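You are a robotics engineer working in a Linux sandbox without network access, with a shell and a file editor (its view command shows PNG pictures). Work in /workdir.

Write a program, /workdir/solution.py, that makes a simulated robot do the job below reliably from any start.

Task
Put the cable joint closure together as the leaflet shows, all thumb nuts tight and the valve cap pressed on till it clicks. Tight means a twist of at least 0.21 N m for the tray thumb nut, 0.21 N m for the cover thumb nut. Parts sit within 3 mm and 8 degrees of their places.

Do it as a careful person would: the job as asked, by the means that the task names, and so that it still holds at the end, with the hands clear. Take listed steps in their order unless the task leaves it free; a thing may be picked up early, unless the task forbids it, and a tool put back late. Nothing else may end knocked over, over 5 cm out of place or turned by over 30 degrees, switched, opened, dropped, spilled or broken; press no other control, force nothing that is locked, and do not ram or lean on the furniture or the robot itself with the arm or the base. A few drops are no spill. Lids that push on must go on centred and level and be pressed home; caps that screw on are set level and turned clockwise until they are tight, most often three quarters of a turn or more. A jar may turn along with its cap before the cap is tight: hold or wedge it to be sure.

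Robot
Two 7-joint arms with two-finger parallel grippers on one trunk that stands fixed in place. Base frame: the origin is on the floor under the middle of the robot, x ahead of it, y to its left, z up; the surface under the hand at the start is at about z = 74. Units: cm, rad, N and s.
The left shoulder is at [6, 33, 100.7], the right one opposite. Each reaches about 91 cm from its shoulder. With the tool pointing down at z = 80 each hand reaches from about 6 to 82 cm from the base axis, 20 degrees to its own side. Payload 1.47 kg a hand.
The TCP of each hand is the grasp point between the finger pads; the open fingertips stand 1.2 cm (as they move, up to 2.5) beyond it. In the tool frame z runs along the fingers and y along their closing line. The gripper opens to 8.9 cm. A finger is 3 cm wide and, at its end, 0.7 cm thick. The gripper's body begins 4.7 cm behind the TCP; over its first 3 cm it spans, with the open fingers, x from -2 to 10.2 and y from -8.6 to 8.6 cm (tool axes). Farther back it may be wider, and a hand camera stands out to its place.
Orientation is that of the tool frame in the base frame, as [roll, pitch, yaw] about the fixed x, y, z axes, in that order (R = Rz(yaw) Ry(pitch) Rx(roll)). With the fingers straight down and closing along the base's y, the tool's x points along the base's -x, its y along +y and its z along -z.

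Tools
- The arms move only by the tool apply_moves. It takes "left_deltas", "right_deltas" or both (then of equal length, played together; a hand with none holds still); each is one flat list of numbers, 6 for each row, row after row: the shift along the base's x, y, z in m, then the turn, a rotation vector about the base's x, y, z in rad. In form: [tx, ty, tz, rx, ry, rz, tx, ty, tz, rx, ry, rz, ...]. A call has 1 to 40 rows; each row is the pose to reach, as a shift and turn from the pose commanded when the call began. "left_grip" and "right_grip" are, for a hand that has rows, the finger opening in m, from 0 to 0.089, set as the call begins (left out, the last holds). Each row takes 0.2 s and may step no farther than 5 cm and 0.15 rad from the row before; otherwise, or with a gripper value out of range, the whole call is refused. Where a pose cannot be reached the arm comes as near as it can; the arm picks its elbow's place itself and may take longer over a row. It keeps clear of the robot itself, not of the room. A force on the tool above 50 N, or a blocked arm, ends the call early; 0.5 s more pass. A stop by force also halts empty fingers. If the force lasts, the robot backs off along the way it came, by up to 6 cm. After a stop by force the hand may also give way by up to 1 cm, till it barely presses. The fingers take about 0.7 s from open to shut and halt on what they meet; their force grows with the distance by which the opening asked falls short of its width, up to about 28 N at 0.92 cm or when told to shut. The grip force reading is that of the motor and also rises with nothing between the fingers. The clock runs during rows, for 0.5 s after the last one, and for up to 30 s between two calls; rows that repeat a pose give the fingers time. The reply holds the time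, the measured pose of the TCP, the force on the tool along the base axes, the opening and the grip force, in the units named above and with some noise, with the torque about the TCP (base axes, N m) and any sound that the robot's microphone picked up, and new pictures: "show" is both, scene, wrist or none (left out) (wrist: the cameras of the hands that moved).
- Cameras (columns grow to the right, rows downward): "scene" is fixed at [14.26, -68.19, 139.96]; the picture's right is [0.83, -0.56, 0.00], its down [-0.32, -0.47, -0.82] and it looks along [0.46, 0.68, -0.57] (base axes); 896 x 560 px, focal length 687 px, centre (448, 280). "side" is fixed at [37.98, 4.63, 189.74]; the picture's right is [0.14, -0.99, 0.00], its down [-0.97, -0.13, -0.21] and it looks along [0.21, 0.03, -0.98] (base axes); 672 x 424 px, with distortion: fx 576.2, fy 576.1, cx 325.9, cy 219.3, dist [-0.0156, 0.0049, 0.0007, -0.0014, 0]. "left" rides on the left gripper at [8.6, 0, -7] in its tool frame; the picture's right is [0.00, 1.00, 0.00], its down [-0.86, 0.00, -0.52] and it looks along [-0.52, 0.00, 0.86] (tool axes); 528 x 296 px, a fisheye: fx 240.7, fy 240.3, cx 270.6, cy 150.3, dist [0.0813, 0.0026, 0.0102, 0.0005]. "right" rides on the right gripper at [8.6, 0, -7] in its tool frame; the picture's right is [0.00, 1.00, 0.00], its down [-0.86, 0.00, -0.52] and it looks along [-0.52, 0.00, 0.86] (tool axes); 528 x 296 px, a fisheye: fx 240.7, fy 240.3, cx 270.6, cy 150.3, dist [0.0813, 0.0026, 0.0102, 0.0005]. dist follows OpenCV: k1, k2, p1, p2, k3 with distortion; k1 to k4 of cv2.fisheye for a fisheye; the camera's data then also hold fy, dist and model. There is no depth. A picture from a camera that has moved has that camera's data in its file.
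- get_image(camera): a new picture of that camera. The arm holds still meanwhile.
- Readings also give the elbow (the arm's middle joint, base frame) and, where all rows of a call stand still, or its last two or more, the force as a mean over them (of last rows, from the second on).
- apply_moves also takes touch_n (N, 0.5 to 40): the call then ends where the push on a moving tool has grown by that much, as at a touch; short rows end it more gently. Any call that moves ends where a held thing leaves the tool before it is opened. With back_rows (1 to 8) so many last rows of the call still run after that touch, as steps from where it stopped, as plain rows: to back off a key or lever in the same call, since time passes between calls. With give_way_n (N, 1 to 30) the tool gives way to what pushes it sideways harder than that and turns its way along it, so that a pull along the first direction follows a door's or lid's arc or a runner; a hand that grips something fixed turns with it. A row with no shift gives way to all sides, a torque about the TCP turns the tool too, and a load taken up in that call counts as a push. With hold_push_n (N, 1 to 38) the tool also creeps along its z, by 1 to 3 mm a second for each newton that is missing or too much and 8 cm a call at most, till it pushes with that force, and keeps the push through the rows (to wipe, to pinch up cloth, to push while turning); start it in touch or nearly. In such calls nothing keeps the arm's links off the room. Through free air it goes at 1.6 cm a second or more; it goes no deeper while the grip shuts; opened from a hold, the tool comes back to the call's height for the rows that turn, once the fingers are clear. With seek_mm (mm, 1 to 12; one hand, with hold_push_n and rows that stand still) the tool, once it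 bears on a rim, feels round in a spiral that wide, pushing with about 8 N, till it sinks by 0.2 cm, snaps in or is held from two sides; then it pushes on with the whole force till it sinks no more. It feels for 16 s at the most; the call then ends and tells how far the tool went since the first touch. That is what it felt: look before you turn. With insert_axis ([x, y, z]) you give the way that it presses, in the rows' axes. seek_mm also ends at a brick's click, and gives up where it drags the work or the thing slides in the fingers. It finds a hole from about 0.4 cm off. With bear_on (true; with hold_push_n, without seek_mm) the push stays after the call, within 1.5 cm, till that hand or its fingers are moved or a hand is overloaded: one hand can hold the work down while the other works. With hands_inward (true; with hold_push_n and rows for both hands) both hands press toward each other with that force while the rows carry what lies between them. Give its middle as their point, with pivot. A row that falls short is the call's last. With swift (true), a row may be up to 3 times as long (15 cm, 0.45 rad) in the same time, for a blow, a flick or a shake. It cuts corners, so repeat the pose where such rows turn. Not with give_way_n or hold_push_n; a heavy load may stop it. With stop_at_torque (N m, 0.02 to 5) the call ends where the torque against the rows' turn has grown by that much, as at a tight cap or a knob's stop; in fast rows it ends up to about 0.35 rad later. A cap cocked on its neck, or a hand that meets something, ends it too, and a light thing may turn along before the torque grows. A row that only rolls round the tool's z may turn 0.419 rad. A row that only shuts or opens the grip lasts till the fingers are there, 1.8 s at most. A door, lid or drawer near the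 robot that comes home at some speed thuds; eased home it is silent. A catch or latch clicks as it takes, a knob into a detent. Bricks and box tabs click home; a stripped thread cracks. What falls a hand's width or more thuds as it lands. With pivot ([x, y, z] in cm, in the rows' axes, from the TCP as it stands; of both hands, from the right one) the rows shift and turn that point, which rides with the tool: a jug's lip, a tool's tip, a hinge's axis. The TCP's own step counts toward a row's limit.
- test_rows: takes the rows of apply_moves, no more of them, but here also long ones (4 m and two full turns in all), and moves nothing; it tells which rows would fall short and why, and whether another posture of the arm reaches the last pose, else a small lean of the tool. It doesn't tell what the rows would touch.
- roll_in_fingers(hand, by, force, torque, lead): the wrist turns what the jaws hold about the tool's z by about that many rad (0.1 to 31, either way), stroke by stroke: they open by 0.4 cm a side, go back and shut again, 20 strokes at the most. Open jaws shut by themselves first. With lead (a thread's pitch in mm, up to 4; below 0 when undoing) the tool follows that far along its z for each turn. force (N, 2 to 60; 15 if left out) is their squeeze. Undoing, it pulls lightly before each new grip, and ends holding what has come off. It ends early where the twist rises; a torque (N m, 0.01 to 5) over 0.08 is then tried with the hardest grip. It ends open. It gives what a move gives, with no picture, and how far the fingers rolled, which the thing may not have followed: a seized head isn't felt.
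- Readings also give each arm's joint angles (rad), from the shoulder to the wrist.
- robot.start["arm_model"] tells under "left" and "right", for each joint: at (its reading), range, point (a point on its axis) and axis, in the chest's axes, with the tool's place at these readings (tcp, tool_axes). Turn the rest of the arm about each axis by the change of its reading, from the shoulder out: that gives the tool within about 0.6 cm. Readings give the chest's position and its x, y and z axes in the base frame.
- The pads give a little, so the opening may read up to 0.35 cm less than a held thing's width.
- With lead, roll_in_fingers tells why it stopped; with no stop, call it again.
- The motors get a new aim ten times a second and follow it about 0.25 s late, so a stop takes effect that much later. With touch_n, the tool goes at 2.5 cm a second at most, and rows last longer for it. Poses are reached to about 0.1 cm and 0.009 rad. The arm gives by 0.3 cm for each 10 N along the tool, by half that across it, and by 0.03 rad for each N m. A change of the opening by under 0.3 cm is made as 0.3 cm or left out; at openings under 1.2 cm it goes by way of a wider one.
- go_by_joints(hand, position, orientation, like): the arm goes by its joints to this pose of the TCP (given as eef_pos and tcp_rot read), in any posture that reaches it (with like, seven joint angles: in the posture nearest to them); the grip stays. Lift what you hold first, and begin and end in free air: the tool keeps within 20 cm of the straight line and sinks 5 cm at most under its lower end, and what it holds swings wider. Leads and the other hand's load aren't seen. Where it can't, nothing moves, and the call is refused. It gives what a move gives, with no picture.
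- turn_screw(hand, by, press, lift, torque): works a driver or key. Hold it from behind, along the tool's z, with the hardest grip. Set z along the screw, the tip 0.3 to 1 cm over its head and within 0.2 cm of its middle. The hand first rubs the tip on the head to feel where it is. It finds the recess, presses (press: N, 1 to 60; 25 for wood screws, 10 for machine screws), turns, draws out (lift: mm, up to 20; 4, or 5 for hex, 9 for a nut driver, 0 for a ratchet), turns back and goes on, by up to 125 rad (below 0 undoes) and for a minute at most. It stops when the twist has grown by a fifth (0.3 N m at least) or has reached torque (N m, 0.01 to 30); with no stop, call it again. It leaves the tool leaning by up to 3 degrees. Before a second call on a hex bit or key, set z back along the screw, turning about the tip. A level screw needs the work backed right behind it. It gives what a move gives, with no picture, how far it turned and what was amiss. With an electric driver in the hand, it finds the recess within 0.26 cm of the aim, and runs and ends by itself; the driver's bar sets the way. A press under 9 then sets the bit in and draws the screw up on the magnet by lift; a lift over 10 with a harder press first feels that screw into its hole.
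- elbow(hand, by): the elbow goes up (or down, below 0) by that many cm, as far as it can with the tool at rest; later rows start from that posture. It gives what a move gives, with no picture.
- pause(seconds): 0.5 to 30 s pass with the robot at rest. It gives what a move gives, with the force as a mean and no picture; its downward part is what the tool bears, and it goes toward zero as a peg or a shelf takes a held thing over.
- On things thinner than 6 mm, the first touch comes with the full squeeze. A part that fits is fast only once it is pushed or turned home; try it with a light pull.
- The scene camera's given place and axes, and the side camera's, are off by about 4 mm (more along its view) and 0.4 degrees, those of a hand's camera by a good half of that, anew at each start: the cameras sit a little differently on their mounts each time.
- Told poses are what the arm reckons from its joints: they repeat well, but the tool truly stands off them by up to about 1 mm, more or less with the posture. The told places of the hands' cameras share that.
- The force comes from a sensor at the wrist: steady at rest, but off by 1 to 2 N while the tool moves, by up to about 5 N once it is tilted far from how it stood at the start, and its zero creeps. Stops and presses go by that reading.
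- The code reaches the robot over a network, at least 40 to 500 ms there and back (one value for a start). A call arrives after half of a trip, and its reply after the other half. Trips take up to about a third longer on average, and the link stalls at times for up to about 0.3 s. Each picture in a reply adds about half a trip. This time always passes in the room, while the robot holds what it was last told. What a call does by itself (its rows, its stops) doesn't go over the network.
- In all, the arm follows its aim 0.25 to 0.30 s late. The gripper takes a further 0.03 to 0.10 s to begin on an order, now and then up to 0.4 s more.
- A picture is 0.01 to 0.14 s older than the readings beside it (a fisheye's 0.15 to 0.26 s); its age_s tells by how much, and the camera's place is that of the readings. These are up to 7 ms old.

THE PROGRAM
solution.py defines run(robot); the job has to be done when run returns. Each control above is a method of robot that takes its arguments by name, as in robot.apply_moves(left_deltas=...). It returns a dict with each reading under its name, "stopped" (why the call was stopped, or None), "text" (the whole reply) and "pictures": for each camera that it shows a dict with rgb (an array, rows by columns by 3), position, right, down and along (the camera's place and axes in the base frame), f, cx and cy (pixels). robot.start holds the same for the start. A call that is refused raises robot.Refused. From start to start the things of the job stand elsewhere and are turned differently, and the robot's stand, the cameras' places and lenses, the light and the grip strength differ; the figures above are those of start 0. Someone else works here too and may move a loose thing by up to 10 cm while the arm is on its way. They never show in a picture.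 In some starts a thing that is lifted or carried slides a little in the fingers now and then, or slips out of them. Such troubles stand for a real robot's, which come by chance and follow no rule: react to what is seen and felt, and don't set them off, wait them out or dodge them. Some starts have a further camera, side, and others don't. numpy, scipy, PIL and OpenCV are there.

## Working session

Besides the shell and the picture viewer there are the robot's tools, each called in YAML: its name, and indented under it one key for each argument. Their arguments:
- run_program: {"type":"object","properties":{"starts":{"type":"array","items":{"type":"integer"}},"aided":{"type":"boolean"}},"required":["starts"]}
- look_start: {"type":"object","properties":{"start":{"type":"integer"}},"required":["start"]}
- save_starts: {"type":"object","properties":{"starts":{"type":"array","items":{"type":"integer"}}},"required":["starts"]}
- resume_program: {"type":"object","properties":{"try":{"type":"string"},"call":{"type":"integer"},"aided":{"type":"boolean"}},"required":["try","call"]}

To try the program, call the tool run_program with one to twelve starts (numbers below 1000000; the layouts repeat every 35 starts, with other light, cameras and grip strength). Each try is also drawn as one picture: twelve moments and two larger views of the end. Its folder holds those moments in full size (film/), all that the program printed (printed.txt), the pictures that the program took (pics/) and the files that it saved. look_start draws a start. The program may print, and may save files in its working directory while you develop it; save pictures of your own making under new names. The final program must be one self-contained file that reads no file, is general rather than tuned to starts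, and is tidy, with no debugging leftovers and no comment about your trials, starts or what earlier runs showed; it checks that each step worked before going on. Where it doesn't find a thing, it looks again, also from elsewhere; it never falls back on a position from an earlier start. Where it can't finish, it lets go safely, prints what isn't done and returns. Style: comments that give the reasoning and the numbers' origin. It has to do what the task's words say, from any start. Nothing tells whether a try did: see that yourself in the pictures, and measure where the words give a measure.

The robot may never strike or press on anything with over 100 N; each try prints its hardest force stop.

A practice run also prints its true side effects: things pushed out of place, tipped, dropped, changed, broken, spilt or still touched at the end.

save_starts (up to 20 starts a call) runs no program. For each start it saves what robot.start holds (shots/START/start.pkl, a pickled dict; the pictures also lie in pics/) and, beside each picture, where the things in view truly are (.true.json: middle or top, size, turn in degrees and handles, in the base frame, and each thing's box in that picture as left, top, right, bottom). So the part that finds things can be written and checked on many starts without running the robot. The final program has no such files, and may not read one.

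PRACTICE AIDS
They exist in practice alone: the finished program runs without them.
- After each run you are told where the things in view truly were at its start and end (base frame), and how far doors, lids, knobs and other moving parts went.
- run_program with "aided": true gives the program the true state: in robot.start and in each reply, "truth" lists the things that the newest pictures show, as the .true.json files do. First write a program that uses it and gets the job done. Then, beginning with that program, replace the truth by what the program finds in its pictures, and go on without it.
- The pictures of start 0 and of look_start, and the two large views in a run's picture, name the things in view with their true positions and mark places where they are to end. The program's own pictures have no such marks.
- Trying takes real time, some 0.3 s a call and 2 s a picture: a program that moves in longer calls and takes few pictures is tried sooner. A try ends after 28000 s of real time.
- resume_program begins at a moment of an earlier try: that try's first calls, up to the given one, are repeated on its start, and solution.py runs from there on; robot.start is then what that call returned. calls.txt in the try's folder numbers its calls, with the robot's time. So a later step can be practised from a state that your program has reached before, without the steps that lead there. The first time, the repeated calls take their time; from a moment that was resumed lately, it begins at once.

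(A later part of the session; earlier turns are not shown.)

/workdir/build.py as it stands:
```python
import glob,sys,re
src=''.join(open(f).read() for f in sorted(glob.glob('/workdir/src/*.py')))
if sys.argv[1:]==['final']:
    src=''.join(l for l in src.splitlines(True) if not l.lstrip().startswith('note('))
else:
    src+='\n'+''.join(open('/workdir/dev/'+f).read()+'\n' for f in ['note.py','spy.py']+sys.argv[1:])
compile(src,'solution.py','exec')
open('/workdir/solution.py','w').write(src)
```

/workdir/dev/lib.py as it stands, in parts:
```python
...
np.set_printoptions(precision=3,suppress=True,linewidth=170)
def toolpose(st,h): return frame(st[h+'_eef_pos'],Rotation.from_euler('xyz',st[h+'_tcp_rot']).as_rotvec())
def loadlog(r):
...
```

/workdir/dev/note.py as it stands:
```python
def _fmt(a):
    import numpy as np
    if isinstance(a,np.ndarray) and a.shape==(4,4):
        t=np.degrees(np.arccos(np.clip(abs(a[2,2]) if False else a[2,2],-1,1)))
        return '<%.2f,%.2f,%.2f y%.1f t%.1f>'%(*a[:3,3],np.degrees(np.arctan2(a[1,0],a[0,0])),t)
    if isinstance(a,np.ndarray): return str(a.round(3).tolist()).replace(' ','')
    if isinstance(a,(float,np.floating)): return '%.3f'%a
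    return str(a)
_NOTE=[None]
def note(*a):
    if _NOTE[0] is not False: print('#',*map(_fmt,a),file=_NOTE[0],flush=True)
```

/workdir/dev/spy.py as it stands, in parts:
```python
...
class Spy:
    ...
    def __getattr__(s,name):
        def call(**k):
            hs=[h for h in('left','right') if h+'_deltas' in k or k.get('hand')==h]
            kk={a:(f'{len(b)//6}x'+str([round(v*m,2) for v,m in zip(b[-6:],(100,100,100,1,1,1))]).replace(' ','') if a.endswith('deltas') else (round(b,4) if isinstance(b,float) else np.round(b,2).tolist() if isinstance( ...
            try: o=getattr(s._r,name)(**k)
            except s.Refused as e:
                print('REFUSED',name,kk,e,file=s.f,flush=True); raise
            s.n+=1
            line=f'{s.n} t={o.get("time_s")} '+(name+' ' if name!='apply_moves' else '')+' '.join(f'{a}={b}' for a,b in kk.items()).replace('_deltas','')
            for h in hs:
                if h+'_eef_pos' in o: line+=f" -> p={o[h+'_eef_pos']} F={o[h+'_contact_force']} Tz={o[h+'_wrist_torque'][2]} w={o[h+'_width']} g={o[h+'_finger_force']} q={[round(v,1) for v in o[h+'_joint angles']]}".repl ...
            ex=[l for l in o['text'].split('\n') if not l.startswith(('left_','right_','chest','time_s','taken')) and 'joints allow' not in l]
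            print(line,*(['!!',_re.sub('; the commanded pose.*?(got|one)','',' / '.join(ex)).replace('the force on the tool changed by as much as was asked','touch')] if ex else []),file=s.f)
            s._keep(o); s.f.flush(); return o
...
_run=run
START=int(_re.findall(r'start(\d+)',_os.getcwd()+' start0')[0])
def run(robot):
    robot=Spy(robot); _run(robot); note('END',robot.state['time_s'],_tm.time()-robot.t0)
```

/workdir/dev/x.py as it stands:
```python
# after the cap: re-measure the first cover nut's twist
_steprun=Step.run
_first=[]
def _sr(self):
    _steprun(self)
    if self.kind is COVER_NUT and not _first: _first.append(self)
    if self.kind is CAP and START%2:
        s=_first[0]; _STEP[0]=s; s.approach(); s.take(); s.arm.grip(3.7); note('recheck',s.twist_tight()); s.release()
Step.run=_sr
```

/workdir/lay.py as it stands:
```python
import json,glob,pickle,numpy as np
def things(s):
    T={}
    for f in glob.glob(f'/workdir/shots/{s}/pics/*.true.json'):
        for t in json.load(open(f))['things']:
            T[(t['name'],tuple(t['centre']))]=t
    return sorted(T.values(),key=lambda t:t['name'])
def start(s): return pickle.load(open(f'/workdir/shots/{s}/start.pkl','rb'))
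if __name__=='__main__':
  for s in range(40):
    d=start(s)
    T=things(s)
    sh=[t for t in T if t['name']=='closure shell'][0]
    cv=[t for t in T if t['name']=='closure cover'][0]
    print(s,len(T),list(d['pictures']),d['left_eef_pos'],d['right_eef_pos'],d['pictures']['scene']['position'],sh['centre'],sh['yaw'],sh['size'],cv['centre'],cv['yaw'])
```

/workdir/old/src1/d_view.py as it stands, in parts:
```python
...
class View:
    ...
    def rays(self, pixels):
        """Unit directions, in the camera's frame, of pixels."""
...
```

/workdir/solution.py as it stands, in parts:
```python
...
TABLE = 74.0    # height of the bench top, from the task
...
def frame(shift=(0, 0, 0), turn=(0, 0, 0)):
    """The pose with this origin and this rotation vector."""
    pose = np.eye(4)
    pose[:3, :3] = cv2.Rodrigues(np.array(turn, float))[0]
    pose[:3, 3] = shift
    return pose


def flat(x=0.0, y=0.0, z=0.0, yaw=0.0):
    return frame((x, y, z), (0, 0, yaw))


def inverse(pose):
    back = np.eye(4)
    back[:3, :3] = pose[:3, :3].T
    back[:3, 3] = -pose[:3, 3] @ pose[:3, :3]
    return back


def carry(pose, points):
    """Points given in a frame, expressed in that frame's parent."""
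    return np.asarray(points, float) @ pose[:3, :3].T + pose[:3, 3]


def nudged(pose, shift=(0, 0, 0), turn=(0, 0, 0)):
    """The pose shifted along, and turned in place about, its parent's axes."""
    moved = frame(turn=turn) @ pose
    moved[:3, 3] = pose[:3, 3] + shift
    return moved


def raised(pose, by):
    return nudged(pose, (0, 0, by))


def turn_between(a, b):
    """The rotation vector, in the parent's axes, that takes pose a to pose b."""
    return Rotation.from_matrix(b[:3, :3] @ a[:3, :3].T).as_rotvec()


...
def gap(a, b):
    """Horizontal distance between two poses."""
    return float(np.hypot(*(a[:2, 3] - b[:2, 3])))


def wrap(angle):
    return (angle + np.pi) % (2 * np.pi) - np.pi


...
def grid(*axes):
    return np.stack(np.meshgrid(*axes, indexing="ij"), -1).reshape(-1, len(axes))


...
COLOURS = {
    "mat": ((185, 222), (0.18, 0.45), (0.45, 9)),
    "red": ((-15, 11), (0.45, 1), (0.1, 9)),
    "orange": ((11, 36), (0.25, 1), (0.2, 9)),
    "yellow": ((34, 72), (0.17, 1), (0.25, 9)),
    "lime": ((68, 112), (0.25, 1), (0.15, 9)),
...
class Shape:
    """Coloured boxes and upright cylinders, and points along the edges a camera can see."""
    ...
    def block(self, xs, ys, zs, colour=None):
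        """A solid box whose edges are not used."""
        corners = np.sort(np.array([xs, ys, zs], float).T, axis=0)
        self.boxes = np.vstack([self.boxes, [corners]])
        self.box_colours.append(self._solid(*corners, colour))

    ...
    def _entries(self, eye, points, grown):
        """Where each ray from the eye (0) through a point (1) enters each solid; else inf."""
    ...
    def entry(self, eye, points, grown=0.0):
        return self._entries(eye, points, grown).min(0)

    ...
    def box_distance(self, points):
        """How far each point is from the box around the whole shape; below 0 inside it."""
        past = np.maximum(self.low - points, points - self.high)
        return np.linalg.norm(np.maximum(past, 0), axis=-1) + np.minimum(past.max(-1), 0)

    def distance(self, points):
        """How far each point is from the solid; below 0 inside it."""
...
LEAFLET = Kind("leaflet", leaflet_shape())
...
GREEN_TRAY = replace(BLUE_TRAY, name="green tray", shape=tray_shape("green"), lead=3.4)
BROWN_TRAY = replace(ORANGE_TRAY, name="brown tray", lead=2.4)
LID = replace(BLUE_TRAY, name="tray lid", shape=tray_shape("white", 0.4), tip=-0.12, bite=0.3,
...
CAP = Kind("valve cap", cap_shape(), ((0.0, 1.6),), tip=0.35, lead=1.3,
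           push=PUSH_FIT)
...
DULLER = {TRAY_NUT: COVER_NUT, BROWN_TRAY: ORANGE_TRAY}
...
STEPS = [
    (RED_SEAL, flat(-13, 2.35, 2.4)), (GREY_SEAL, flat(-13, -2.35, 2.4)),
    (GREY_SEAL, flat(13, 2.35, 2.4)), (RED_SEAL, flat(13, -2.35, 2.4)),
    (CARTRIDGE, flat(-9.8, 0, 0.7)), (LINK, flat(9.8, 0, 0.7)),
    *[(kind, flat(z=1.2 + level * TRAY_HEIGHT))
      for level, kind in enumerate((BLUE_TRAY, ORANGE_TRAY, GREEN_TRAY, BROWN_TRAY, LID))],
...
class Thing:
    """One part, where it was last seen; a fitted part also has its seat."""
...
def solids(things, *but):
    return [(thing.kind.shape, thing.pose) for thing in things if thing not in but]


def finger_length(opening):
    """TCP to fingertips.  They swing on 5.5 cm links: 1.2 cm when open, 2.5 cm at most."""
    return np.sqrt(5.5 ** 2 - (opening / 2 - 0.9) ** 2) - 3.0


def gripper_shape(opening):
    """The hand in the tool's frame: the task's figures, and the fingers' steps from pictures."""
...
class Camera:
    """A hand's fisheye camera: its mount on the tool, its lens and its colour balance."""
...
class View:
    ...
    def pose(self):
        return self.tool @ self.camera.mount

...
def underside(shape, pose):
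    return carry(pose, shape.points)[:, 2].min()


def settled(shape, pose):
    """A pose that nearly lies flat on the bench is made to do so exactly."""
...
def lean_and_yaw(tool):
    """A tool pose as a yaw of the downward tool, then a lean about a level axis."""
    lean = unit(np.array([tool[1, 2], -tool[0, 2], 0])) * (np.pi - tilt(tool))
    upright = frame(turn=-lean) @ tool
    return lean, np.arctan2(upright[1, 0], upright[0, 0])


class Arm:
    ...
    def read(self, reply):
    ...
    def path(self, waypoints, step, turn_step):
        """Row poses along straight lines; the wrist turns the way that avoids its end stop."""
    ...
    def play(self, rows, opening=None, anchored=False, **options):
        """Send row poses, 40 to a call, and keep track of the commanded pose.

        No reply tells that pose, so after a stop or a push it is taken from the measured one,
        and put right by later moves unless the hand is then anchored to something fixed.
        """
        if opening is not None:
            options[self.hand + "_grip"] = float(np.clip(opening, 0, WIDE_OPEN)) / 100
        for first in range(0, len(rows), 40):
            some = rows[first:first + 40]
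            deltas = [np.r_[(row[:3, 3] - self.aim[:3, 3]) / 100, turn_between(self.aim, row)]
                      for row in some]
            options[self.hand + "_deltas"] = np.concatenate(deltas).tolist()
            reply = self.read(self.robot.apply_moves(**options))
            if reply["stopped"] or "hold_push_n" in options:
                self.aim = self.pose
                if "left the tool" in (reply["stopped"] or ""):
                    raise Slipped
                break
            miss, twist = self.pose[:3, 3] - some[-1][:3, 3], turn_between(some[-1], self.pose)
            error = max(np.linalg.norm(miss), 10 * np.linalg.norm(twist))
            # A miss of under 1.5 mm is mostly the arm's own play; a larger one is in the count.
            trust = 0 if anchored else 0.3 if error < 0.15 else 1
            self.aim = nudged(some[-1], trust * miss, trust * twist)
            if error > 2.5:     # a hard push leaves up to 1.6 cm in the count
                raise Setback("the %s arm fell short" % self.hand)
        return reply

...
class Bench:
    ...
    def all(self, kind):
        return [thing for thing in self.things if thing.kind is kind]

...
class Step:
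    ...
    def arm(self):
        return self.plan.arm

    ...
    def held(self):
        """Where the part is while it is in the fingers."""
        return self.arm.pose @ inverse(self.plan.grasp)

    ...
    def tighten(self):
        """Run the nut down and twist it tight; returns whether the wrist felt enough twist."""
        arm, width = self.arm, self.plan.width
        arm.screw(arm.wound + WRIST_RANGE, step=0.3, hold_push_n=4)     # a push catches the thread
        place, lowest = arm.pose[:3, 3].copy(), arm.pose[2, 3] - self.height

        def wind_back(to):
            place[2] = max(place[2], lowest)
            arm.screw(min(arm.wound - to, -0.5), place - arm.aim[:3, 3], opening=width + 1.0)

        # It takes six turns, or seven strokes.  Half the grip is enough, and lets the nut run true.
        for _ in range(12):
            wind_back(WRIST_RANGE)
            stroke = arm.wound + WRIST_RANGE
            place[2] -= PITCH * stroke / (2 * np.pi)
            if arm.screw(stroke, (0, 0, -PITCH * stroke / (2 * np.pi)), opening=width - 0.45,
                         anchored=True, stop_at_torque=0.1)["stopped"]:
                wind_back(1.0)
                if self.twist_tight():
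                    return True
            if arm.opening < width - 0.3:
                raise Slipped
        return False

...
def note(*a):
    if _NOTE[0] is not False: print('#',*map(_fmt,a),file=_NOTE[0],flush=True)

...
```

run_program:
  starts: [140,141,142,143]

```text
start 140: the program crashed; ended at 87 s after 20 calls; force stops 0; side effects: none; picture: runs/010_start140/film.png
truly, at the start (base frame, cm): closure shell middle [58.8, 13.0, 77.7], turned -89.0 degrees; cable seal middle [39.9, 24.2, 75.7], turned 11.0 degrees; blanking seal middle [73.6, -10.0, 75.7], turned 50.0 degrees; blanking seal middle [72.3, 18.6, 75.7], turned 164.0 degrees; cable seal middle [70.7, 9.1, 75.7], turned -159.0 degrees; desiccant cartridge middle [39.1, 1.0, 76.3], turned -39.0 degrees; earth link middle [75.1, -40.1, 76.0], turned -135.0 degrees; splice tray middle [56.0, -19.4, 74.5], turned -7.0 degrees; splice tray middle [72.6, -18.7, 74.5], turned -4.0 degrees; splice tray middle [62.3, -35.9, 74.5], turned -178.0 degrees; splice tray middle [58.5, -10.5, 74.5], turned 1.0 degrees; tray lid middle [83.2, -27.8, 75.2], turned 6.0 degrees; closure cover middle [56.2, 45.1, 76.1], turned -6.0 degrees; tray thumb nut middle [84.2, 36.3, 74.8], turned 105.0 degrees; cover thumb nut middle [46.6, 12.6, 74.8], turned -43.0 degrees; cover thumb nut middle [79.6, 42.0, 74.8], turned -49.0 degrees
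truly, at the end (base frame, cm): closure shell middle [58.8, 13.0, 77.7], turned -89.0 degrees; cable seal middle [39.9, 24.2, 75.7], turned 11.0 degrees; blanking seal middle [73.6, -10.0, 75.7], turned 50.0 degrees; blanking seal middle [72.3, 18.6, 75.7], turned 164.0 degrees; cable seal middle [70.7, 9.1, 75.7], turned -159.0 degrees; desiccant cartridge middle [39.1, 1.0, 76.3], turned -39.0 degrees; earth link middle [75.1, -40.1, 76.0], turned -135.0 degrees; splice tray middle [56.0, -19.4, 74.5], turned -7.0 degrees; splice tray middle [72.6, -18.7, 74.5], turned -4.0 degrees; splice tray middle [62.3, -35.9, 74.5], turned -178.0 degrees; splice tray middle [58.5, -10.5, 74.5], turned 1.0 degrees; tray lid middle [83.2, -27.8, 75.2], turned 6.0 degrees; closure cover middle [56.2, 45.1, 76.1], turned -6.0 degrees; tray thumb nut middle [84.2, 36.3, 74.8], turned 105.0 degrees; cover thumb nut middle [46.6, 12.6, 74.8], turned -43.0 degrees; cover thumb nut middle [79.6, 42.0, 74.8], turned -49.0 degrees
Traceback (most recent call last):
  File "solution.py", line 1762, in run
    robot=Spy(robot); _run(robot); note('END',robot.state['time_s'],_tm.time()-robot.t0)
                      ~~~~^^^^^^^
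  File "solution.py", line 1701, in run
    Step(bench, *todo[0]).run()
    ~~~~~~~~~~~~~~~~~~~~~~~~~^^
  File "solution.py", line 1768, in _sr
    _steprun(self)
    ~~~~~~~~^^^^^^
  File "solution.py", line 1444, in run
    if count < 10 and self.attempt():
                      ~~~~~~~~~~~~^^
  File "solution.py", line 1458, in attempt
    self.approach()
    ~~~~~~~~~~~~~^^
  File "solution.py", line 1502, in approach
    far = bench.look_from(self.arm, thing.pose @ plan.grasp @ flat(z=-10),
  File "solution.py", line 1239, in look_from
    return self.travel(arm, tool, arm.look, **options)
           ~~~~~~~~~~~^^^^^^^^^^^^^^^^^^^^^^^^^^^^^^^^
  File "solution.py", line 1227, in travel
    return go(*self.route(arm, goal), step=6, swift=True, **options)
  File "solution.py", line 1018, in look
    reply = self.move(*waypoints, waypoints[-1], waypoints[-1], show="wrist", **options)
  File "solution.py", line 1006, in move
    return self.play(self.path(waypoints, step, 0.3 if "swift" in options else 0.14), **options)
           ~~~~~~~~~^^^^^^^^^^^^^^^^^^^^^^^^^^^^^^^^^^^^^^^^^^^^^^^^^^^^^^^^^^^^^^^^^^^^^^^^^^^^
  File "solution.py", line 989, in play
    reply = self.read(self.robot.apply_moves(**options))
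                      ~~~~~~~~~~~~~~~~~~~~~~^^^^^^^^^^^
  File "solution.py", line 1749, in call
    s._keep(o); s.f.flush(); return o
    ~~~~~~~^^^
  File "solution.py", line 1733, in _keep
    if st and st.plan: extra.update(kind=st.kind.name,grasp=st.plan.grasp,goal=st.plan.goal,holding=st.holding)
                                                                                                    ^^^^^^^^^^
AttributeError: 'Step' object has no attribute 'holding'

start 141: the program crashed; ended at 86 s after 21 calls; force stops 0; side effects: none; picture: runs/010_start141/film.png
truly, at the start (base frame, cm): closure shell middle [56.0, -4.0, 77.7], turned -90.0 degrees; cable seal middle [70.5, -15.1, 75.7], turned -48.0 degrees; blanking seal middle [72.1, 0.0, 75.7], turned -81.0 degrees; blanking seal middle [66.1, -24.2, 75.7], turned 46.0 degrees; cable seal middle [44.5, 4.0, 75.7], turned -171.0 degrees; desiccant cartridge middle [49.5, -49.2, 76.3], turned -20.0 degrees; earth link middle [67.2, -1.4, 76.0], turned -162.0 degrees; splice tray middle [37.7, -37.2, 74.5], turned 4.0 degrees; splice tray middle [67.0, -32.2, 74.5], turned 8.0 degrees; splice tray middle [69.9, -52.3, 74.5], turned 172.0 degrees; splice tray middle [39.2, -17.9, 74.5], turned 171.0 degrees; tray lid middle [74.5, -41.6, 75.2], turned -2.0 degrees; closure cover middle [58.6, 33.7, 76.1], turned 11.0 degrees; tray thumb nut middle [69.8, 13.9, 74.8], turned -11.0 degrees; cover thumb nut middle [44.3, 12.7, 74.8], turned 141.0 degrees; cover thumb nut middle [35.5, 7.4, 74.8], turned -21.0 degrees
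truly, at the end (base frame, cm): closure shell middle [56.0, -4.0, 77.7], turned -90.0 degrees; cable seal middle [70.5, -15.1, 75.7], turned -48.0 degrees; blanking seal middle [72.1, 0.0, 75.7], turned -81.0 degrees; blanking seal middle [66.1, -24.2, 75.7], turned 46.0 degrees; cable seal middle [44.5, 4.0, 75.7], turned -171.0 degrees; desiccant cartridge middle [49.5, -49.2, 76.3], turned -20.0 degrees; earth link middle [67.2, -1.4, 76.0], turned -162.0 degrees; splice tray middle [37.7, -37.2, 74.5], turned 4.0 degrees; splice tray middle [67.0, -32.2, 74.5], turned 8.0 degrees; splice tray middle [69.9, -52.3, 74.5], turned 172.0 degrees; splice tray middle [39.2, -17.9, 74.5], turned 171.0 degrees; tray lid middle [74.5, -41.6, 75.2], turned -2.0 degrees; closure cover middle [58.6, 33.7, 76.1], turned 11.0 degrees; tray thumb nut middle [69.8, 13.9, 74.8], turned -11.0 degrees; cover thumb nut middle [44.3, 12.7, 74.8], turned 141.0 degrees; cover thumb nut middle [35.5, 7.4, 74.8], turned -21.0 degrees
Traceback (most recent call last):
  File "solution.py", line 1762, in run
    robot=Spy(robot); _run(robot); note('END',robot.state['time_s'],_tm.time()-robot.t0)
                      ~~~~^^^^^^^
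  File "solution.py", line 1701, in run
    Step(bench, *todo[0]).run()
    ~~~~~~~~~~~~~~~~~~~~~~~~~^^
  File "solution.py", line 1768, in _sr
    _steprun(self)
    ~~~~~~~~^^^^^^
  File "solution.py", line 1444, in run
    if count < 10 and self.attempt():
                      ~~~~~~~~~~~~^^
  File "solution.py", line 1458, in attempt
    self.approach()
    ~~~~~~~~~~~~~^^
  File "solution.py", line 1502, in approach
    far = bench.look_from(self.arm, thing.pose @ plan.grasp @ flat(z=-10),
  File "solution.py", line 1239, in look_from
    return self.travel(arm, tool, arm.look, **options)
           ~~~~~~~~~~~^^^^^^^^^^^^^^^^^^^^^^^^^^^^^^^^
  File "solution.py", line 1227, in travel
    return go(*self.route(arm, goal), step=6, swift=True, **options)
  File "solution.py", line 1018, in look
    reply = self.move(*waypoints, waypoints[-1], waypoints[-1], show="wrist", **options)
  File "solution.py", line 1006, in move
    return self.play(self.path(waypoints, step, 0.3 if "swift" in options else 0.14), **options)
           ~~~~~~~~~^^^^^^^^^^^^^^^^^^^^^^^^^^^^^^^^^^^^^^^^^^^^^^^^^^^^^^^^^^^^^^^^^^^^^^^^^^^^
  File "solution.py", line 989, in play
    reply = self.read(self.robot.apply_moves(**options))
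                      ~~~~~~~~~~~~~~~~~~~~~~^^^^^^^^^^^
  File "solution.py", line 1749, in call
    s._keep(o); s.f.flush(); return o
    ~~~~~~~^^^
  File "solution.py", line 1733, in _keep
    if st and st.plan: extra.update(kind=st.kind.name,grasp=st.plan.grasp,goal=st.plan.goal,holding=st.holding)
                                                                                                    ^^^^^^^^^^
AttributeError: 'Step' object has no attribute 'holding'

start 142: the program crashed; ended at 89 s after 20 calls; force stops 0; side effects: none; picture: runs/010_start142/film.png
truly, at the start (base frame, cm): closure shell middle [55.9, -4.4, 77.7], turned -90.0 degrees; cable seal middle [57.8, 18.3, 75.7], turned -178.0 degrees; blanking seal middle [70.0, 9.0, 75.7], turned 157.0 degrees; blanking seal middle [64.9, 13.0, 75.7], turned -105.0 degrees; cable seal middle [33.3, 5.3, 75.7], turned 145.0 degrees; desiccant cartridge middle [62.4, -27.4, 76.3], turned -69.0 degrees; earth link middle [68.4, -18.6, 76.0], turned 153.0 degrees; splice tray middle [53.5, -37.7, 74.5], turned 25.0 degrees; splice tray middle [70.5, -34.0, 74.5], turned -2.0 degrees; splice tray middle [39.3, -48.1, 74.5], turned -109.0 degrees; splice tray middle [49.4, -25.6, 74.5], turned 13.0 degrees; tray lid middle [79.5, -43.1, 75.2], turned -8.0 degrees; closure cover middle [64.0, 30.8, 76.1], turned -6.0 degrees; tray thumb nut middle [72.5, -9.0, 74.8], turned -163.0 degrees; cover thumb nut middle [40.1, -5.9, 74.8], turned 162.0 degrees; cover thumb nut middle [67.9, 2.4, 74.8], turned 78.0 degrees
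truly, at the end (base frame, cm): closure shell middle [55.9, -4.4, 77.7], turned -90.0 degrees; cable seal middle [57.8, 18.3, 75.7], turned -178.0 degrees; blanking seal middle [70.0, 9.0, 75.7], turned 157.0 degrees; blanking seal middle [64.9, 13.0, 75.7], turned -105.0 degrees; cable seal middle [33.3, 5.3, 75.7], turned 145.0 degrees; desiccant cartridge middle [62.4, -27.4, 76.3], turned -69.0 degrees; earth link middle [68.4, -18.6, 76.0], turned 153.0 degrees; splice tray middle [53.5, -37.7, 74.5], turned 25.0 degrees; splice tray middle [70.5, -34.0, 74.5], turned -2.0 degrees; splice tray middle [39.3, -48.1, 74.5], turned -109.0 degrees; splice tray middle [49.4, -25.6, 74.5], turned 13.0 degrees; tray lid middle [79.5, -43.1, 75.2], turned -8.0 degrees; closure cover middle [64.0, 30.8, 76.1], turned -6.0 degrees; tray thumb nut middle [72.5, -9.0, 74.8], turned -163.0 degrees; cover thumb nut middle [40.1, -5.9, 74.8], turned 162.0 degrees; cover thumb nut middle [67.9, 2.4, 74.8], turned 78.0 degrees
Traceback (most recent call last):
  File "solution.py", line 1762, in run
    robot=Spy(robot); _run(robot); note('END',robot.state['time_s'],_tm.time()-robot.t0)
                      ~~~~^^^^^^^
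  File "solution.py", line 1701, in run
    Step(bench, *todo[0]).run()
    ~~~~~~~~~~~~~~~~~~~~~~~~~^^
  File "solution.py", line 1768, in _sr
    _steprun(self)
    ~~~~~~~~^^^^^^
  File "solution.py", line 1444, in run
    if count < 10 and self.attempt():
                      ~~~~~~~~~~~~^^
  File "solution.py", line 1458, in attempt
    self.approach()
    ~~~~~~~~~~~~~^^
  File "solution.py", line 1502, in approach
    far = bench.look_from(self.arm, thing.pose @ plan.grasp @ flat(z=-10),
  File "solution.py", line 1239, in look_from
    return self.travel(arm, tool, arm.look, **options)
           ~~~~~~~~~~~^^^^^^^^^^^^^^^^^^^^^^^^^^^^^^^^
  File "solution.py", line 1227, in travel
    return go(*self.route(arm, goal), step=6, swift=True, **options)
  File "solution.py", line 1018, in look
    reply = self.move(*waypoints, waypoints[-1], waypoints[-1], show="wrist", **options)
  File "solution.py", line 1006, in move
    return self.play(self.path(waypoints, step, 0.3 if "swift" in options else 0.14), **options)
           ~~~~~~~~~^^^^^^^^^^^^^^^^^^^^^^^^^^^^^^^^^^^^^^^^^^^^^^^^^^^^^^^^^^^^^^^^^^^^^^^^^^^^
  File "solution.py", line 989, in play
    reply = self.read(self.robot.apply_moves(**options))
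                      ~~~~~~~~~~~~~~~~~~~~~~^^^^^^^^^^^
  File "solution.py", line 1749, in call
    s._keep(o); s.f.flush(); return o
    ~~~~~~~^^^
  File "solution.py", line 1733, in _keep
    if st and st.plan: extra.update(kind=st.kind.name,grasp=st.plan.grasp,goal=st.plan.goal,holding=st.holding)
                                                                                                    ^^^^^^^^^^
AttributeError: 'Step' object has no attribute 'holding'

start 143: the program crashed; ended at 88 s after 20 calls; force stops 0; side effects: none; picture: runs/010_start143/film.png
truly, at the start (base frame, cm): closure shell middle [56.0, 6.0, 77.7], turned -90.0 degrees; cable seal middle [35.4, 23.5, 75.7], turned 54.0 degrees; blanking seal middle [86.2, -19.8, 75.7], turned -15.0 degrees; blanking seal middle [43.2, 2.1, 75.7], turned -86.0 degrees; cable seal middle [40.8, 17.6, 75.7], turned 126.0 degrees; desiccant cartridge middle [49.9, -11.5, 76.3], turned 123.0 degrees; earth link middle [55.3, -16.8, 76.0], turned 10.0 degrees; splice tray middle [42.8, -23.8, 74.5], turned -5.0 degrees; splice tray middle [71.2, -23.9, 74.5], turned -6.0 degrees; splice tray middle [45.1, -38.4, 74.5], turned 21.0 degrees; splice tray middle [38.5, -8.3, 74.5], turned 122.0 degrees; tray lid middle [70.4, -37.7, 75.2], turned 21.0 degrees; closure cover middle [61.5, 39.5, 76.1], turned 0.0 degrees; tray thumb nut middle [71.5, 20.6, 74.8], turned -136.0 degrees; cover thumb nut middle [39.0, 30.9, 74.8], turned -22.0 degrees; cover thumb nut middle [68.7, 11.5, 74.8], turned 40.0 degrees
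truly, at the end (base frame, cm): closure shell middle [56.0, 6.0, 77.7], turned -90.0 degrees; cable seal middle [35.4, 23.5, 75.7], turned 54.0 degrees; blanking seal middle [86.2, -19.8, 75.7], turned -15.0 degrees; blanking seal middle [43.2, 2.1, 75.7], turned -86.0 degrees; cable seal middle [40.8, 17.6, 75.7], turned 126.0 degrees; desiccant cartridge middle [49.9, -11.5, 76.3], turned 123.0 degrees; earth link middle [55.3, -16.8, 76.0], turned 10.0 degrees; splice tray middle [42.8, -23.8, 74.5], turned -5.0 degrees; splice tray middle [71.2, -23.9, 74.5], turned -6.0 degrees; splice tray middle [45.1, -38.4, 74.5], turned 21.0 degrees; splice tray middle [38.5, -8.3, 74.5], turned 122.0 degrees; tray lid middle [70.4, -37.7, 75.2], turned 21.0 degrees; closure cover middle [61.5, 39.5, 76.1], turned 0.0 degrees; tray thumb nut middle [71.5, 20.6, 74.8], turned -136.0 degrees; cover thumb nut middle [39.0, 30.9, 74.8], turned -22.0 degrees; cover thumb nut middle [68.7, 11.5, 74.8], turned 40.0 degrees
Traceback (most recent call last):
  File "solution.py", line 1762, in run
    robot=Spy(robot); _run(robot); note('END',robot.state['time_s'],_tm.time()-robot.t0)
                      ~~~~^^^^^^^
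  File "solution.py", line 1701, in run
    Step(bench, *todo[0]).run()
    ~~~~~~~~~~~~~~~~~~~~~~~~~^^
  File "solution.py", line 1768, in _sr
    _steprun(self)
    ~~~~~~~~^^^^^^
  File "solution.py", line 1444, in run
    if count < 10 and self.attempt():
                      ~~~~~~~~~~~~^^
  File "solution.py", line 1458, in attempt
    self.approach()
    ~~~~~~~~~~~~~^^
  File "solution.py", line 1502, in approach
    far = bench.look_from(self.arm, thing.pose @ plan.grasp @ flat(z=-10),
  File "solution.py", line 1239, in look_from
    return self.travel(arm, tool, arm.look, **options)
           ~~~~~~~~~~~^^^^^^^^^^^^^^^^^^^^^^^^^^^^^^^^
  File "solution.py", line 1227, in travel
    return go(*self.route(arm, goal), step=6, swift=True, **options)
  File "solution.py", line 1018, in look
    reply = self.move(*waypoints, waypoints[-1], waypoints[-1], show="wrist", **options)
  File "solution.py", line 1006, in move
    return self.play(self.path(waypoints, step, 0.3 if "swift" in options else 0.14), **options)
           ~~~~~~~~~^^^^^^^^^^^^^^^^^^^^^^^^^^^^^^^^^^^^^^^^^^^^^^^^^^^^^^^^^^^^^^^^^^^^^^^^^^^^
  File "solution.py", line 989, in play
    reply = self.read(self.robot.apply_moves(**options))
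                      ~~~~~~~~~~~~~~~~~~~~~~^^^^^^^^^^^
  File "solution.py", line 1749, in call
    s._keep(o); s.f.flush(); return o
    ~~~~~~~^^^
  File "solution.py", line 1733, in _keep
    if st and st.plan: extra.update(kind=st.kind.name,grasp=st.plan.grasp,goal=st.plan.goal,holding=st.holding)
                                                                                                    ^^^^^^^^^^
AttributeError: 'Step' object has no attribute 'holding'
```

```bash
cd /workdir && python3 - <<'E'
s=open('/workdir/dev/spy.py').read()
s=s.replace("st.holding","st.arm.holding")
s=s[:s.index("def run(robot):")]+'''def run(robot):
    import sys; sys.tracebacklimit=0
    robot=Spy(robot)
    try: _run(robot)
    except Exception:
        import traceback; sys.tracebacklimit=50; traceback.print_exc(file=robot.f); robot.f.flush(); sys.tracebacklimit=0; raise
    note('END',robot.state['time_s'],_tm.time()-robot.t0)
'''
open('/workdir/dev/spy.py','w').write(s)
E
cat > mock.py <<'E'
"""Crude kinematic stand-in, only to smoke-test solution.py.  mock.py RUN [event ...]
events: move:KIND  slip:KIND:roll,pitch  slide:KIND:dx,dz,ry  shell:CALL  steps:0,1,2"""
import sys,os,pickle,runpy,numpy as np,cv2
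from scipy.spatial.transform import Rotation
d='/tmp/mock%d'%int(os.environ.get('M',0)); os.makedirs(d,exist_ok=True); os.chdir(d)
if os.path.exists('log.pks'): os.remove('log.pks')
S=runpy.run_path('/workdir/solution.py'); globals().update({k:v for k,v in S.items() if not k.startswith('_')})
K={k.name:k for k in S.values() if isinstance(k,Kind)}
L=[]
with open(f'/workdir/runs/{sys.argv[1]}/log.pks','rb') as f:
    while True:
        e=pickle.load(f)
        if len(e.get('things',()))>=20 and any(t[0]=='brown tray' for t in e['things']): break
        L.append(e)
W=[Thing(K[n],p.copy()) for n,p,_ in e['things']]
EV=[a.split(':') for a in sys.argv[2:]]
for ev in EV:
    if ev[0]=='steps': STEPS[:]=[STEPS[int(i)] for i in ev[1].split(',')]
ALL=list(STEPS); rng=np.random.default_rng(1)
RGB=dict(mat=(140,172,195),red=(200,35,35),orange=(230,110,30),yellow=(230,195,40),lime=(130,170,50),green=(40,150,70),blue=(40,80,200),white=(225,225,222),pale=(185,185,185),grey=(140,140,142),colourless=(220,220,218),any=(170,160,150),dark=(62,62,64))
RGB=np.array([RGB.get(c,(150,150,150)) for c in COLOURS],float)
def event(name,kind):
    for ev in EV:
        if ev[0]==name and ev[1].replace('_',' ')==kind: EV.remove(ev); print('EVENT',ev); return [float(x) for x in ev[2].split(',')] if ev[2:] else [0]
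class Refused(Exception): pass
class Hand: pass
class Robot:
    Refused=Refused
    def __init__(s):
        s.base={k:v for k,v in L[0]['state'].items()}; s.H={}; s.t=0; s.n=0
        for h in('left','right'):
            a=s.H[h]=Hand(); a.pic=[e['pic'] for e in L if e['cam']==h][0]
            a.T=frame(s.base[h+'_eef_pos'],Rotation.from_euler('xyz',s.base[h+'_tcp_rot']).as_rotvec()); a.cam=Camera(a.pic,a.T)
            a.w=8.9; a.held=None; a.side=1 if h=='left' else -1; a.wound=s.base[h+'_joint angles'][6]*a.side; a.F=0; a.Tz=0
            uv=(grid(np.arange(296),np.arange(528))[:,::-1]-a.cam.centre)/a.cam.focal; r=np.hypot(*uv.T); th=np.linspace(0,1.4,300)
            th=np.interp(r,th*np.polyval(a.cam.stretch,th**2),th); a.rays=np.c_[uv/r[:,None]*np.sin(th)[:,None],np.cos(th)]
        s.start=s.reply(None,'',['left','right'])
    def render(s,a):
        C=a.T@a.cam.mount; R=a.rays@C[:3,:3].T; o=C[:3,3]
        depth=np.where(R[:,2]<0,(TABLE-o[2])/np.minimum(R[:,2],-1e-6),1e4); im=np.tile(RGB[0],(len(R),1)); hit=o+R*depth[:,None]
        im[(hit[:,0]<25)|(hit[:,0]>100)]=(120,100,130)
        for sh,P,dull in [(t.kind.shape,t.pose,t.kind in DULLER) for t in W]+[(gripper_shape(a.w),a.T,True)]:
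            m=carry(P,sh.middle)-o; idx=np.flatnonzero((m@m-(R@m)**2<sh.radius**2)&(R@m>-sh.radius))
            eye=carry(inverse(P),o); pts=eye+R[idx]@P[:3,:3]
            B=Shape(); B.block(*zip(sh.low,sh.high)); k=np.isfinite(B.entry(eye,pts)); idx,pts=idx[k],pts[k]
            if not len(idx): continue
            E=sh._entries(eye,pts,0); t=E.min(0); k=t<depth[idx]; which=E.argmin(0)[k]; p=eye+(pts[k]-eye)*t[k,None]
            top=np.r_[sh.boxes[:,1,2],sh.rods[:,4]][which]; low=np.r_[sh.boxes[:,0,2],sh.rods[:,3]][which]
            xs=np.r_[sh.boxes[:,:,0],np.full((len(sh.rods),2),99)][which]
            shade=np.where((abs(p[:,2]-top)<1e-3)|(abs(p[:,2]-low)<1e-3),1,np.where(abs(p[:,:1]-xs).min(1)<1e-3,.82,.7))
            im[idx[k]]=RGB[np.array(sh.box_colours+sh.rod_colours)[which]]*shade[:,None]*(.42 if dull else 1); depth[idx[k]]=t[k]
        im=cv2.GaussianBlur(im.reshape(296,528,3),(0,0),.7)+rng.normal(0,1.5,(296,528,3))
        return {**a.pic,'rgb':np.clip(im,0,255).astype('u1')}
    def reply(s,stopped,text,show):
        o=dict(s.base,stopped=stopped,text=text+('\n'+stopped if stopped else ''),time_s=round(s.t,1),pictures={h:s.render(s.H[h]) for h in show})
        o['text']=o['text'].strip() or 'time_s'
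        for h,a in s.H.items():
            o.update({h+'_eef_pos':a.T[:3,3].round(2).tolist(),h+'_tcp_rot':Rotation.from_matrix(a.T[:3,:3]).as_euler('xyz').round(3).tolist(),h+'_width':round(a.w,2),h+'_contact_force':[0,0,a.F],h+'_wrist_torque':[0,0,round(a.Tz,2)],h+'_joint angles':[0,.5,rng.choice([0,0,0,.9]),0,0,0,float(a.wound)]})
        return o
    def seat_of(s,t):
        for k,seat in ALL:
            if k is t.kind and gap(W[0].pose@seat,t.pose)<1: return W[0].pose@seat
    def floor(s,t):
        g=s.seat_of(t)
        if g is None: return t.pose[2,3]+TABLE-underside(t.kind.shape,t.pose)
        if gap(g,t.pose)>.3: return g[2,3]+t.kind.lead
        return g[2,3]+(max(0,.55-getattr(t,'turn',0)/62.8) if t.kind.twist else 0)
    def goto(s,a,T):
        rel=lambda T:lean_and_yaw(T)[1]-np.arctan2(T[1,3]-33*a.side,T[0,3]-6)
        a.wound+=wrap(rel(T)-rel(a.T)); a.T=T
        assert abs(a.wound)<3.6,('wrist',a.wound)
    def elbow(s,hand,by): return s.reply(None,'',[])
    def go_by_joints(s,hand,position,orientation,like):
        a=s.H[hand]; a.T=frame(position,Rotation.from_euler('xyz',orientation).as_rotvec()); a.wound=0
        if a.held: a.held.pose=a.T@a.rel
        return s.reply(None,'',[])
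    def apply_moves(s,**k):
        import json; json.dumps(k); s.n+=1
        if event('shell',str(s.n)):
            D=nudged(W[0].pose,(2,5,0),(0,0,.1))@inverse(W[0].pose)
            for t in [t for t in W if t is W[0] or (s.seat_of(t) is not None and all(t is not a.held for a in s.H.values()))]: t.pose=D@t.pose
        h='left' if 'left_deltas' in k else 'right'; a=s.H[h]; rows=np.reshape(k[h+'_deltas'],(-1,6)); T0=a.T; stopped=None; text=''; a.F=0
        if h+'_grip' in k:
            w=k[h+'_grip']*100
            if a.held and w>a.w: a.held.pose[2,3]=s.floor(a.held); a.held.pose=settled(a.held.kind.shape,a.held.pose); a.held=None; a.Tz=0
            if not a.held:
                for t in W[1:]:
                    sh=t.kind.shape; ys=np.linspace(-a.w/2,a.w/2,181); P=grid(np.linspace(-1.5,1.5,13),ys,finger_length(a.w)-np.arange(0,2,.25))
                    if gap(t.pose,a.T)>10 or t.kind is LEAFLET: continue
                    y=P[sh.distance(carry(inverse(t.pose)@a.T,P))<0.01,1]
                    if len(y) and np.ptp(y)>w:
                        w=np.ptp(y); t.pose=nudged(t.pose,-a.T[:3,1]*(y.max()+y.min())/2); a.held=t; a.rel=inverse(a.T)@t.pose; break
                a.w=w
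        poses=[nudged(T0,r[:3]*100,r[3:]) for r in rows]; f=3 if k.get('swift') else 1
        for A,B in zip([T0]+poses,poses):
            tv=turn_between(A,B); roll=np.linalg.norm(np.cross(tv,A[:3,2]))<.02
            if np.linalg.norm((A-B)[:3,3])>5*f or np.linalg.norm(tv)>max(.15*f,.419*roll) or len(rows)>40: raise Refused('row too long')
        for i,T in enumerate(poses):
            t=a.held; dyaw=-turn_between(a.T,T)[2]; s.goto(a,T); s.t+=.2
            if t:
                t.pose=T@a.rel; fl=s.floor(t)
                if t.kind.twist and s.seat_of(t) is not None and t.pose[2,3]<fl+.15:
                    t.turn=getattr(t,'turn',0)+dyaw; a.Tz=min(.35,.02+max(0,t.turn-34)*.4); t.pose[2,3]=fl
                    if a.Tz>k.get('stop_at_torque',9): stopped='stopped: the torque'; break
                if (T@a.rel)[2,3]<fl and 'touch_n' in k: a.T=raised(T,fl-(T@a.rel)[2,3]); t.pose=a.T@a.rel; stopped='stopped: touch'; break
                if k.get('swift') and i==len(poses)//3:
                    if (v:=event('slide',t.kind.name)): a.rel=nudged(a.rel,(v[0],0,v[1]),(0,v[2],0))
                    elif (v:=event('slip',t.kind.name)):
                        pts=grid(*[np.arange(-8,8.)]*2,[0])+(*T[:2,3],TABLE+1); p=max(pts,key=lambda p:min(sh.box_distance(carry(inverse(P),p)) for sh,P in solids(W,t)))
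                        t.pose=flat(*p,rng.uniform(0,6))@frame(turn=np.radians([*v,0])); t.pose[2,3]=s.floor(t); a.held=None; a.w=0; stopped='stopped: the held thing left the tool'; break
            elif k.get('swift'):
                for t in W:
                    if gap(t.pose,T)<8 and T[2,3]<90 and s.n>18 and event('move',t.kind.name):
                        pts=t.pose[:3,3]+8*np.c_[np.cos(np.arange(12)),np.sin(np.arange(12)),np.zeros(12)]
                        t.pose[:3,3]=max(pts,key=lambda p:min(sh.box_distance(carry(inverse(P),p)) for sh,P in solids(W,t)))
        if 'hold_push_n' in k and a.held:
            t=a.held; a.T=raised(a.T,s.floor(t)-(a.T@a.rel)[2,3]); t.pose=a.T@a.rel; a.F=k['hold_push_n']; text='heard: snap'*(t.kind is CAP)
        s.t+=1
        return s.reply(stopped,text,[h] if 'show' in k else [])
try: S['run'](Robot())
finally: sys.tracebacklimit=-1+6
print('off:',[(k.name,round(min(float(np.linalg.norm((t.pose-W[0].pose@seat)[:3,3])) for t in W if t.kind is k),1)) for k,seat in ALL if min(np.linalg.norm((t.pose-W[0].pose@seat)[:3,3]) for t in W if t.kind is k)>.3],'unused',EV)
E
python3 build.py x.py && time python3 mock.py 009_start111 2>&1 | tail -12; tail -8 /tmp/mock0/trace.txt | cut -c1-200
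```

```text
    reply = self.read(self.robot.apply_moves(**options))
                      ~~~~~~~~~~~~~~~~~~~~~~^^^^^^^^^^^
  File "/workdir/solution.py", line 1740, in call
    try: o=getattr(s._r,name)(**k)
           ~~~~~~~~~~~~~~~~~~^^^^^
  File "/workdir/mock.py", line 99, in apply_moves
    t=a.held; dyaw=-turn_between(a.T,T)[2]; s.goto(a,T); s.t+=.2
                                            ~~~~~~^^^^^
  File "/workdir/mock.py", line 71, in goto
    assert abs(a.wound)<3.6,('wrist',a.wound)
           ^^^^^^^^^^^^^^^^
AssertionError: ('wrist', np.float64(3.6015138119943173))
           ~~~~~~~~~~~~~~~~~~^^^^^
  File "/workdir/mock.py", line 99, in apply_moves
    t=a.held; dyaw=-turn_between(a.T,T)[2]; s.goto(a,T); s.t+=.2
                                            ~~~~~~^^^^^
  File "/workdir/mock.py", line 71, in goto
    assert abs(a.wound)<3.6,('wrist',a.wound)
           ^^^^^^^^^^^^^^^^
AssertionError: ('wrist', np.float64(3.6015138119943173))
real	0m0.699s
user	0m1.038s
sys	0m0.135s
```

```bash
cd /workdir && sed -i 's/a.wound+=wrap(rel(T)-rel(a.T)); a.T=T/a.wound+=wrap(rel(T)-a.wound); a.T=T/; s/abs(a.wound)<3.6/abs(a.wound)<4/' mock.py && time python3 mock.py 009_start111 2>&1 | tail -8;  grep -c " t=" /tmp/mock0/trace.txt
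```

```text
           ~~~~~~~~~~~~~~~~~~^^^^^
  File "/workdir/mock.py", line 99, in apply_moves
    t=a.held; dyaw=-turn_between(a.T,T)[2]; s.goto(a,T); s.t+=.2
                                            ~~~~~~^^^^^
  File "/workdir/mock.py", line 71, in goto
    assert abs(a.wound)<4,('wrist',a.wound)
           ^^^^^^^^^^^^^^
AssertionError: ('wrist', np.float64(4.368362140206276))
1
real	0m0.559s
user	0m0.922s
sys	0m0.107s
```

```bash
cd /workdir && grep " t=" /tmp/mock0/trace.txt | head -2| cut -c1-200; grep -m3 " t=" runs/009_start111/trace.txt | cut -c1-200; python3 - <<'E'
from lay import *
for s in range(0,35,3):
    d=start(s); print(s,[ (d[h+'_eef_pos'],d[h+'_tcp_rot'][2],np.round(d[h+'_joint angles'],1).tolist()) for h in ('left','right')])
E
```

```text
    t=a.held; dyaw=-turn_between(a.T,T)[2]; s.goto(a,T); s.t+=.2
1 t=3.3 swift=True right=13x[-2.09,-45.78,-3.64,-0.0,-0.0,-3.14] -> p=[43.97,-50.06,98.02] F=[-0.1,0.4,-0.2] Tz=-0.01 w=8.88 g=0.0 q=[-0.2,-0.2,-0.2,2.2,-0.0,1.1,-0.4]
2 t=7.2 swift=True left_grip=0.089 left=16x[5.79,17.09,-5.0,-0.7,-0.0,3.06] -> p=[45.34,41.12,99.95] F=[-0.3,-0.2,-0.1] Tz=0.01 w=8.88 g=0.1 q=[0.0,-0.6,-0.2,2.6,-0.1,0.6,-0.2]
3 t=9.7 swift=True left_grip=0.089 left=9x[28.01,-0.01,0.0,0.0,0.0,0.0] -> p=[73.37,41.05,99.93] F=[-0.3,-0.2,-0.1] Tz=0.01 w=8.88 g=0.1 q=[0.1,0.4,-0.3,1.6,0.2,0.7,-0.3]
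0 [([44.52, 32.76, 103.12], 3.142, [-0.9, -0.5, 0.8, 2.2, 0.3, 1.3, 2.8]), ([38.0, -9.43, 110.27], -3.141, [0.8, -0.3, -0.2, 1.9, -0.0, 1.5, -2.5])]
3 [([51.46, 41.8, 100.59], -3.14, [-1.7, -0.3, 1.4, 2.0, 0.3, 1.2, 2.7]), ([45.96, -5.8, 100.5], -3.141, [0.5, 0.0, 0.1, 1.9, -0.0, 1.2, -2.5])]
6 [([35.9, 29.19, 109.69], -3.14, [1.2, -0.9, -0.7, 2.2, -0.5, 1.7, -2.4]), ([46.07, -4.3, 100.4], -3.141, [0.5, 0.1, 0.1, 1.9, -0.0, 1.2, -2.5])]
9 [([35.09, 17.31, 110.71], 3.141, [1.1, -0.6, -0.4, 2.1, -0.2, 1.6, -2.4]), ([44.87, -11.2, 101.14], -3.142, [0.5, -0.1, -0.0, 2.0, 0.0, 1.2, -2.6])]
12 [([39.61, 24.11, 108.85], -3.14, [0.6, -0.5, -0.3, 2.1, -0.1, 1.5, -2.8]), ([36.79, -13.4, 108.84], -3.138, [1.0, -0.4, -0.4, 2.1, -0.1, 1.5, -2.4])]
15 [([38.85, 25.11, 108.51], 3.142, [1.4, -0.8, -0.8, 2.1, -0.5, 1.7, -2.3]), ([45.1, -10.26, 100.93], 3.141, [0.5, -0.1, -0.0, 2.0, 0.0, 1.2, -2.6])]
18 [([43.95, 14.44, 101.23], -3.14, [0.7, -0.2, -0.2, 2.1, -0.0, 1.2, -2.6]), ([39.35, -24.35, 107.79], 3.142, [1.3, -0.7, -0.7, 2.1, -0.4, 1.6, -2.4])]
21 [([44.74, 11.79, 104.94], 3.142, [0.7, -0.1, -0.2, 1.9, -0.0, 1.3, -2.6]), ([44.27, -30.75, 100.0], -3.14, [1.2, -0.6, -1.0, 2.2, -0.5, 1.3, -2.6])]
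24 [([35.39, 16.76, 109.44], -3.141, [0.9, -0.5, -0.3, 2.1, -0.1, 1.5, -2.5]), ([37.15, -12.42, 109.23], 3.141, [1.0, -0.4, -0.4, 2.0, -0.1, 1.5, -2.4])]
27 [([44.27, 13.41, 105.94], -3.14, [1.0, -0.2, -0.5, 2.0, -0.1, 1.4, -2.6]), ([43.06, -16.92, 107.02], -3.141, [1.5, -0.4, -0.9, 2.0, -0.3, 1.4, -2.4])]
30 [([39.73, 23.74, 105.7], 3.141, [1.0, -0.5, -0.6, 2.2, -0.3, 1.4, -2.6]), ([44.51, -12.65, 105.57], -3.141, [0.8, -0.2, -0.3, 1.9, -0.0, 1.3, -2.6])]
33 [([38.85, 25.16, 107.2], -3.14, [1.4, -0.8, -0.8, 2.2, -0.5, 1.6, -2.3]), ([44.85, -11.59, 105.72], 3.14, [0.6, -0.1, -0.1, 1.9, -0.0, 1.3, -2.6])]
```

```bash
cd /workdir && sed -i 's/float(a.wound)\]/float(a.wound*a.side)]/; s/abs(a.wound)<4/abs(a.wound)<3.4/' mock.py && time python3 mock.py 009_start111 2>&1 | tail -8;  grep -c " t=" /tmp/mock0/trace.txt
```

```text
cover: the shell is nowhere to be seen
cover: the shell is nowhere to be seen
cover: the shell is nowhere to be seen
cover: the shell is nowhere to be seen
cover: the shell is nowhere to be seen
Stopped: the cover would not go to its place.
Not fitted: cover, cover thumb nut, cover thumb nut, cover thumb nut, cover thumb nut, valve cap.
off: [('cover', 37.4), ('cover thumb nut', 8.6), ('cover thumb nut', 23.9), ('cover thumb nut', 14.6), ('cover thumb nut', 19.2), ('valve cap', 48.4)] unused []
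400
real	1m8.607s
user	1m36.013s
sys	0m0.519s
```

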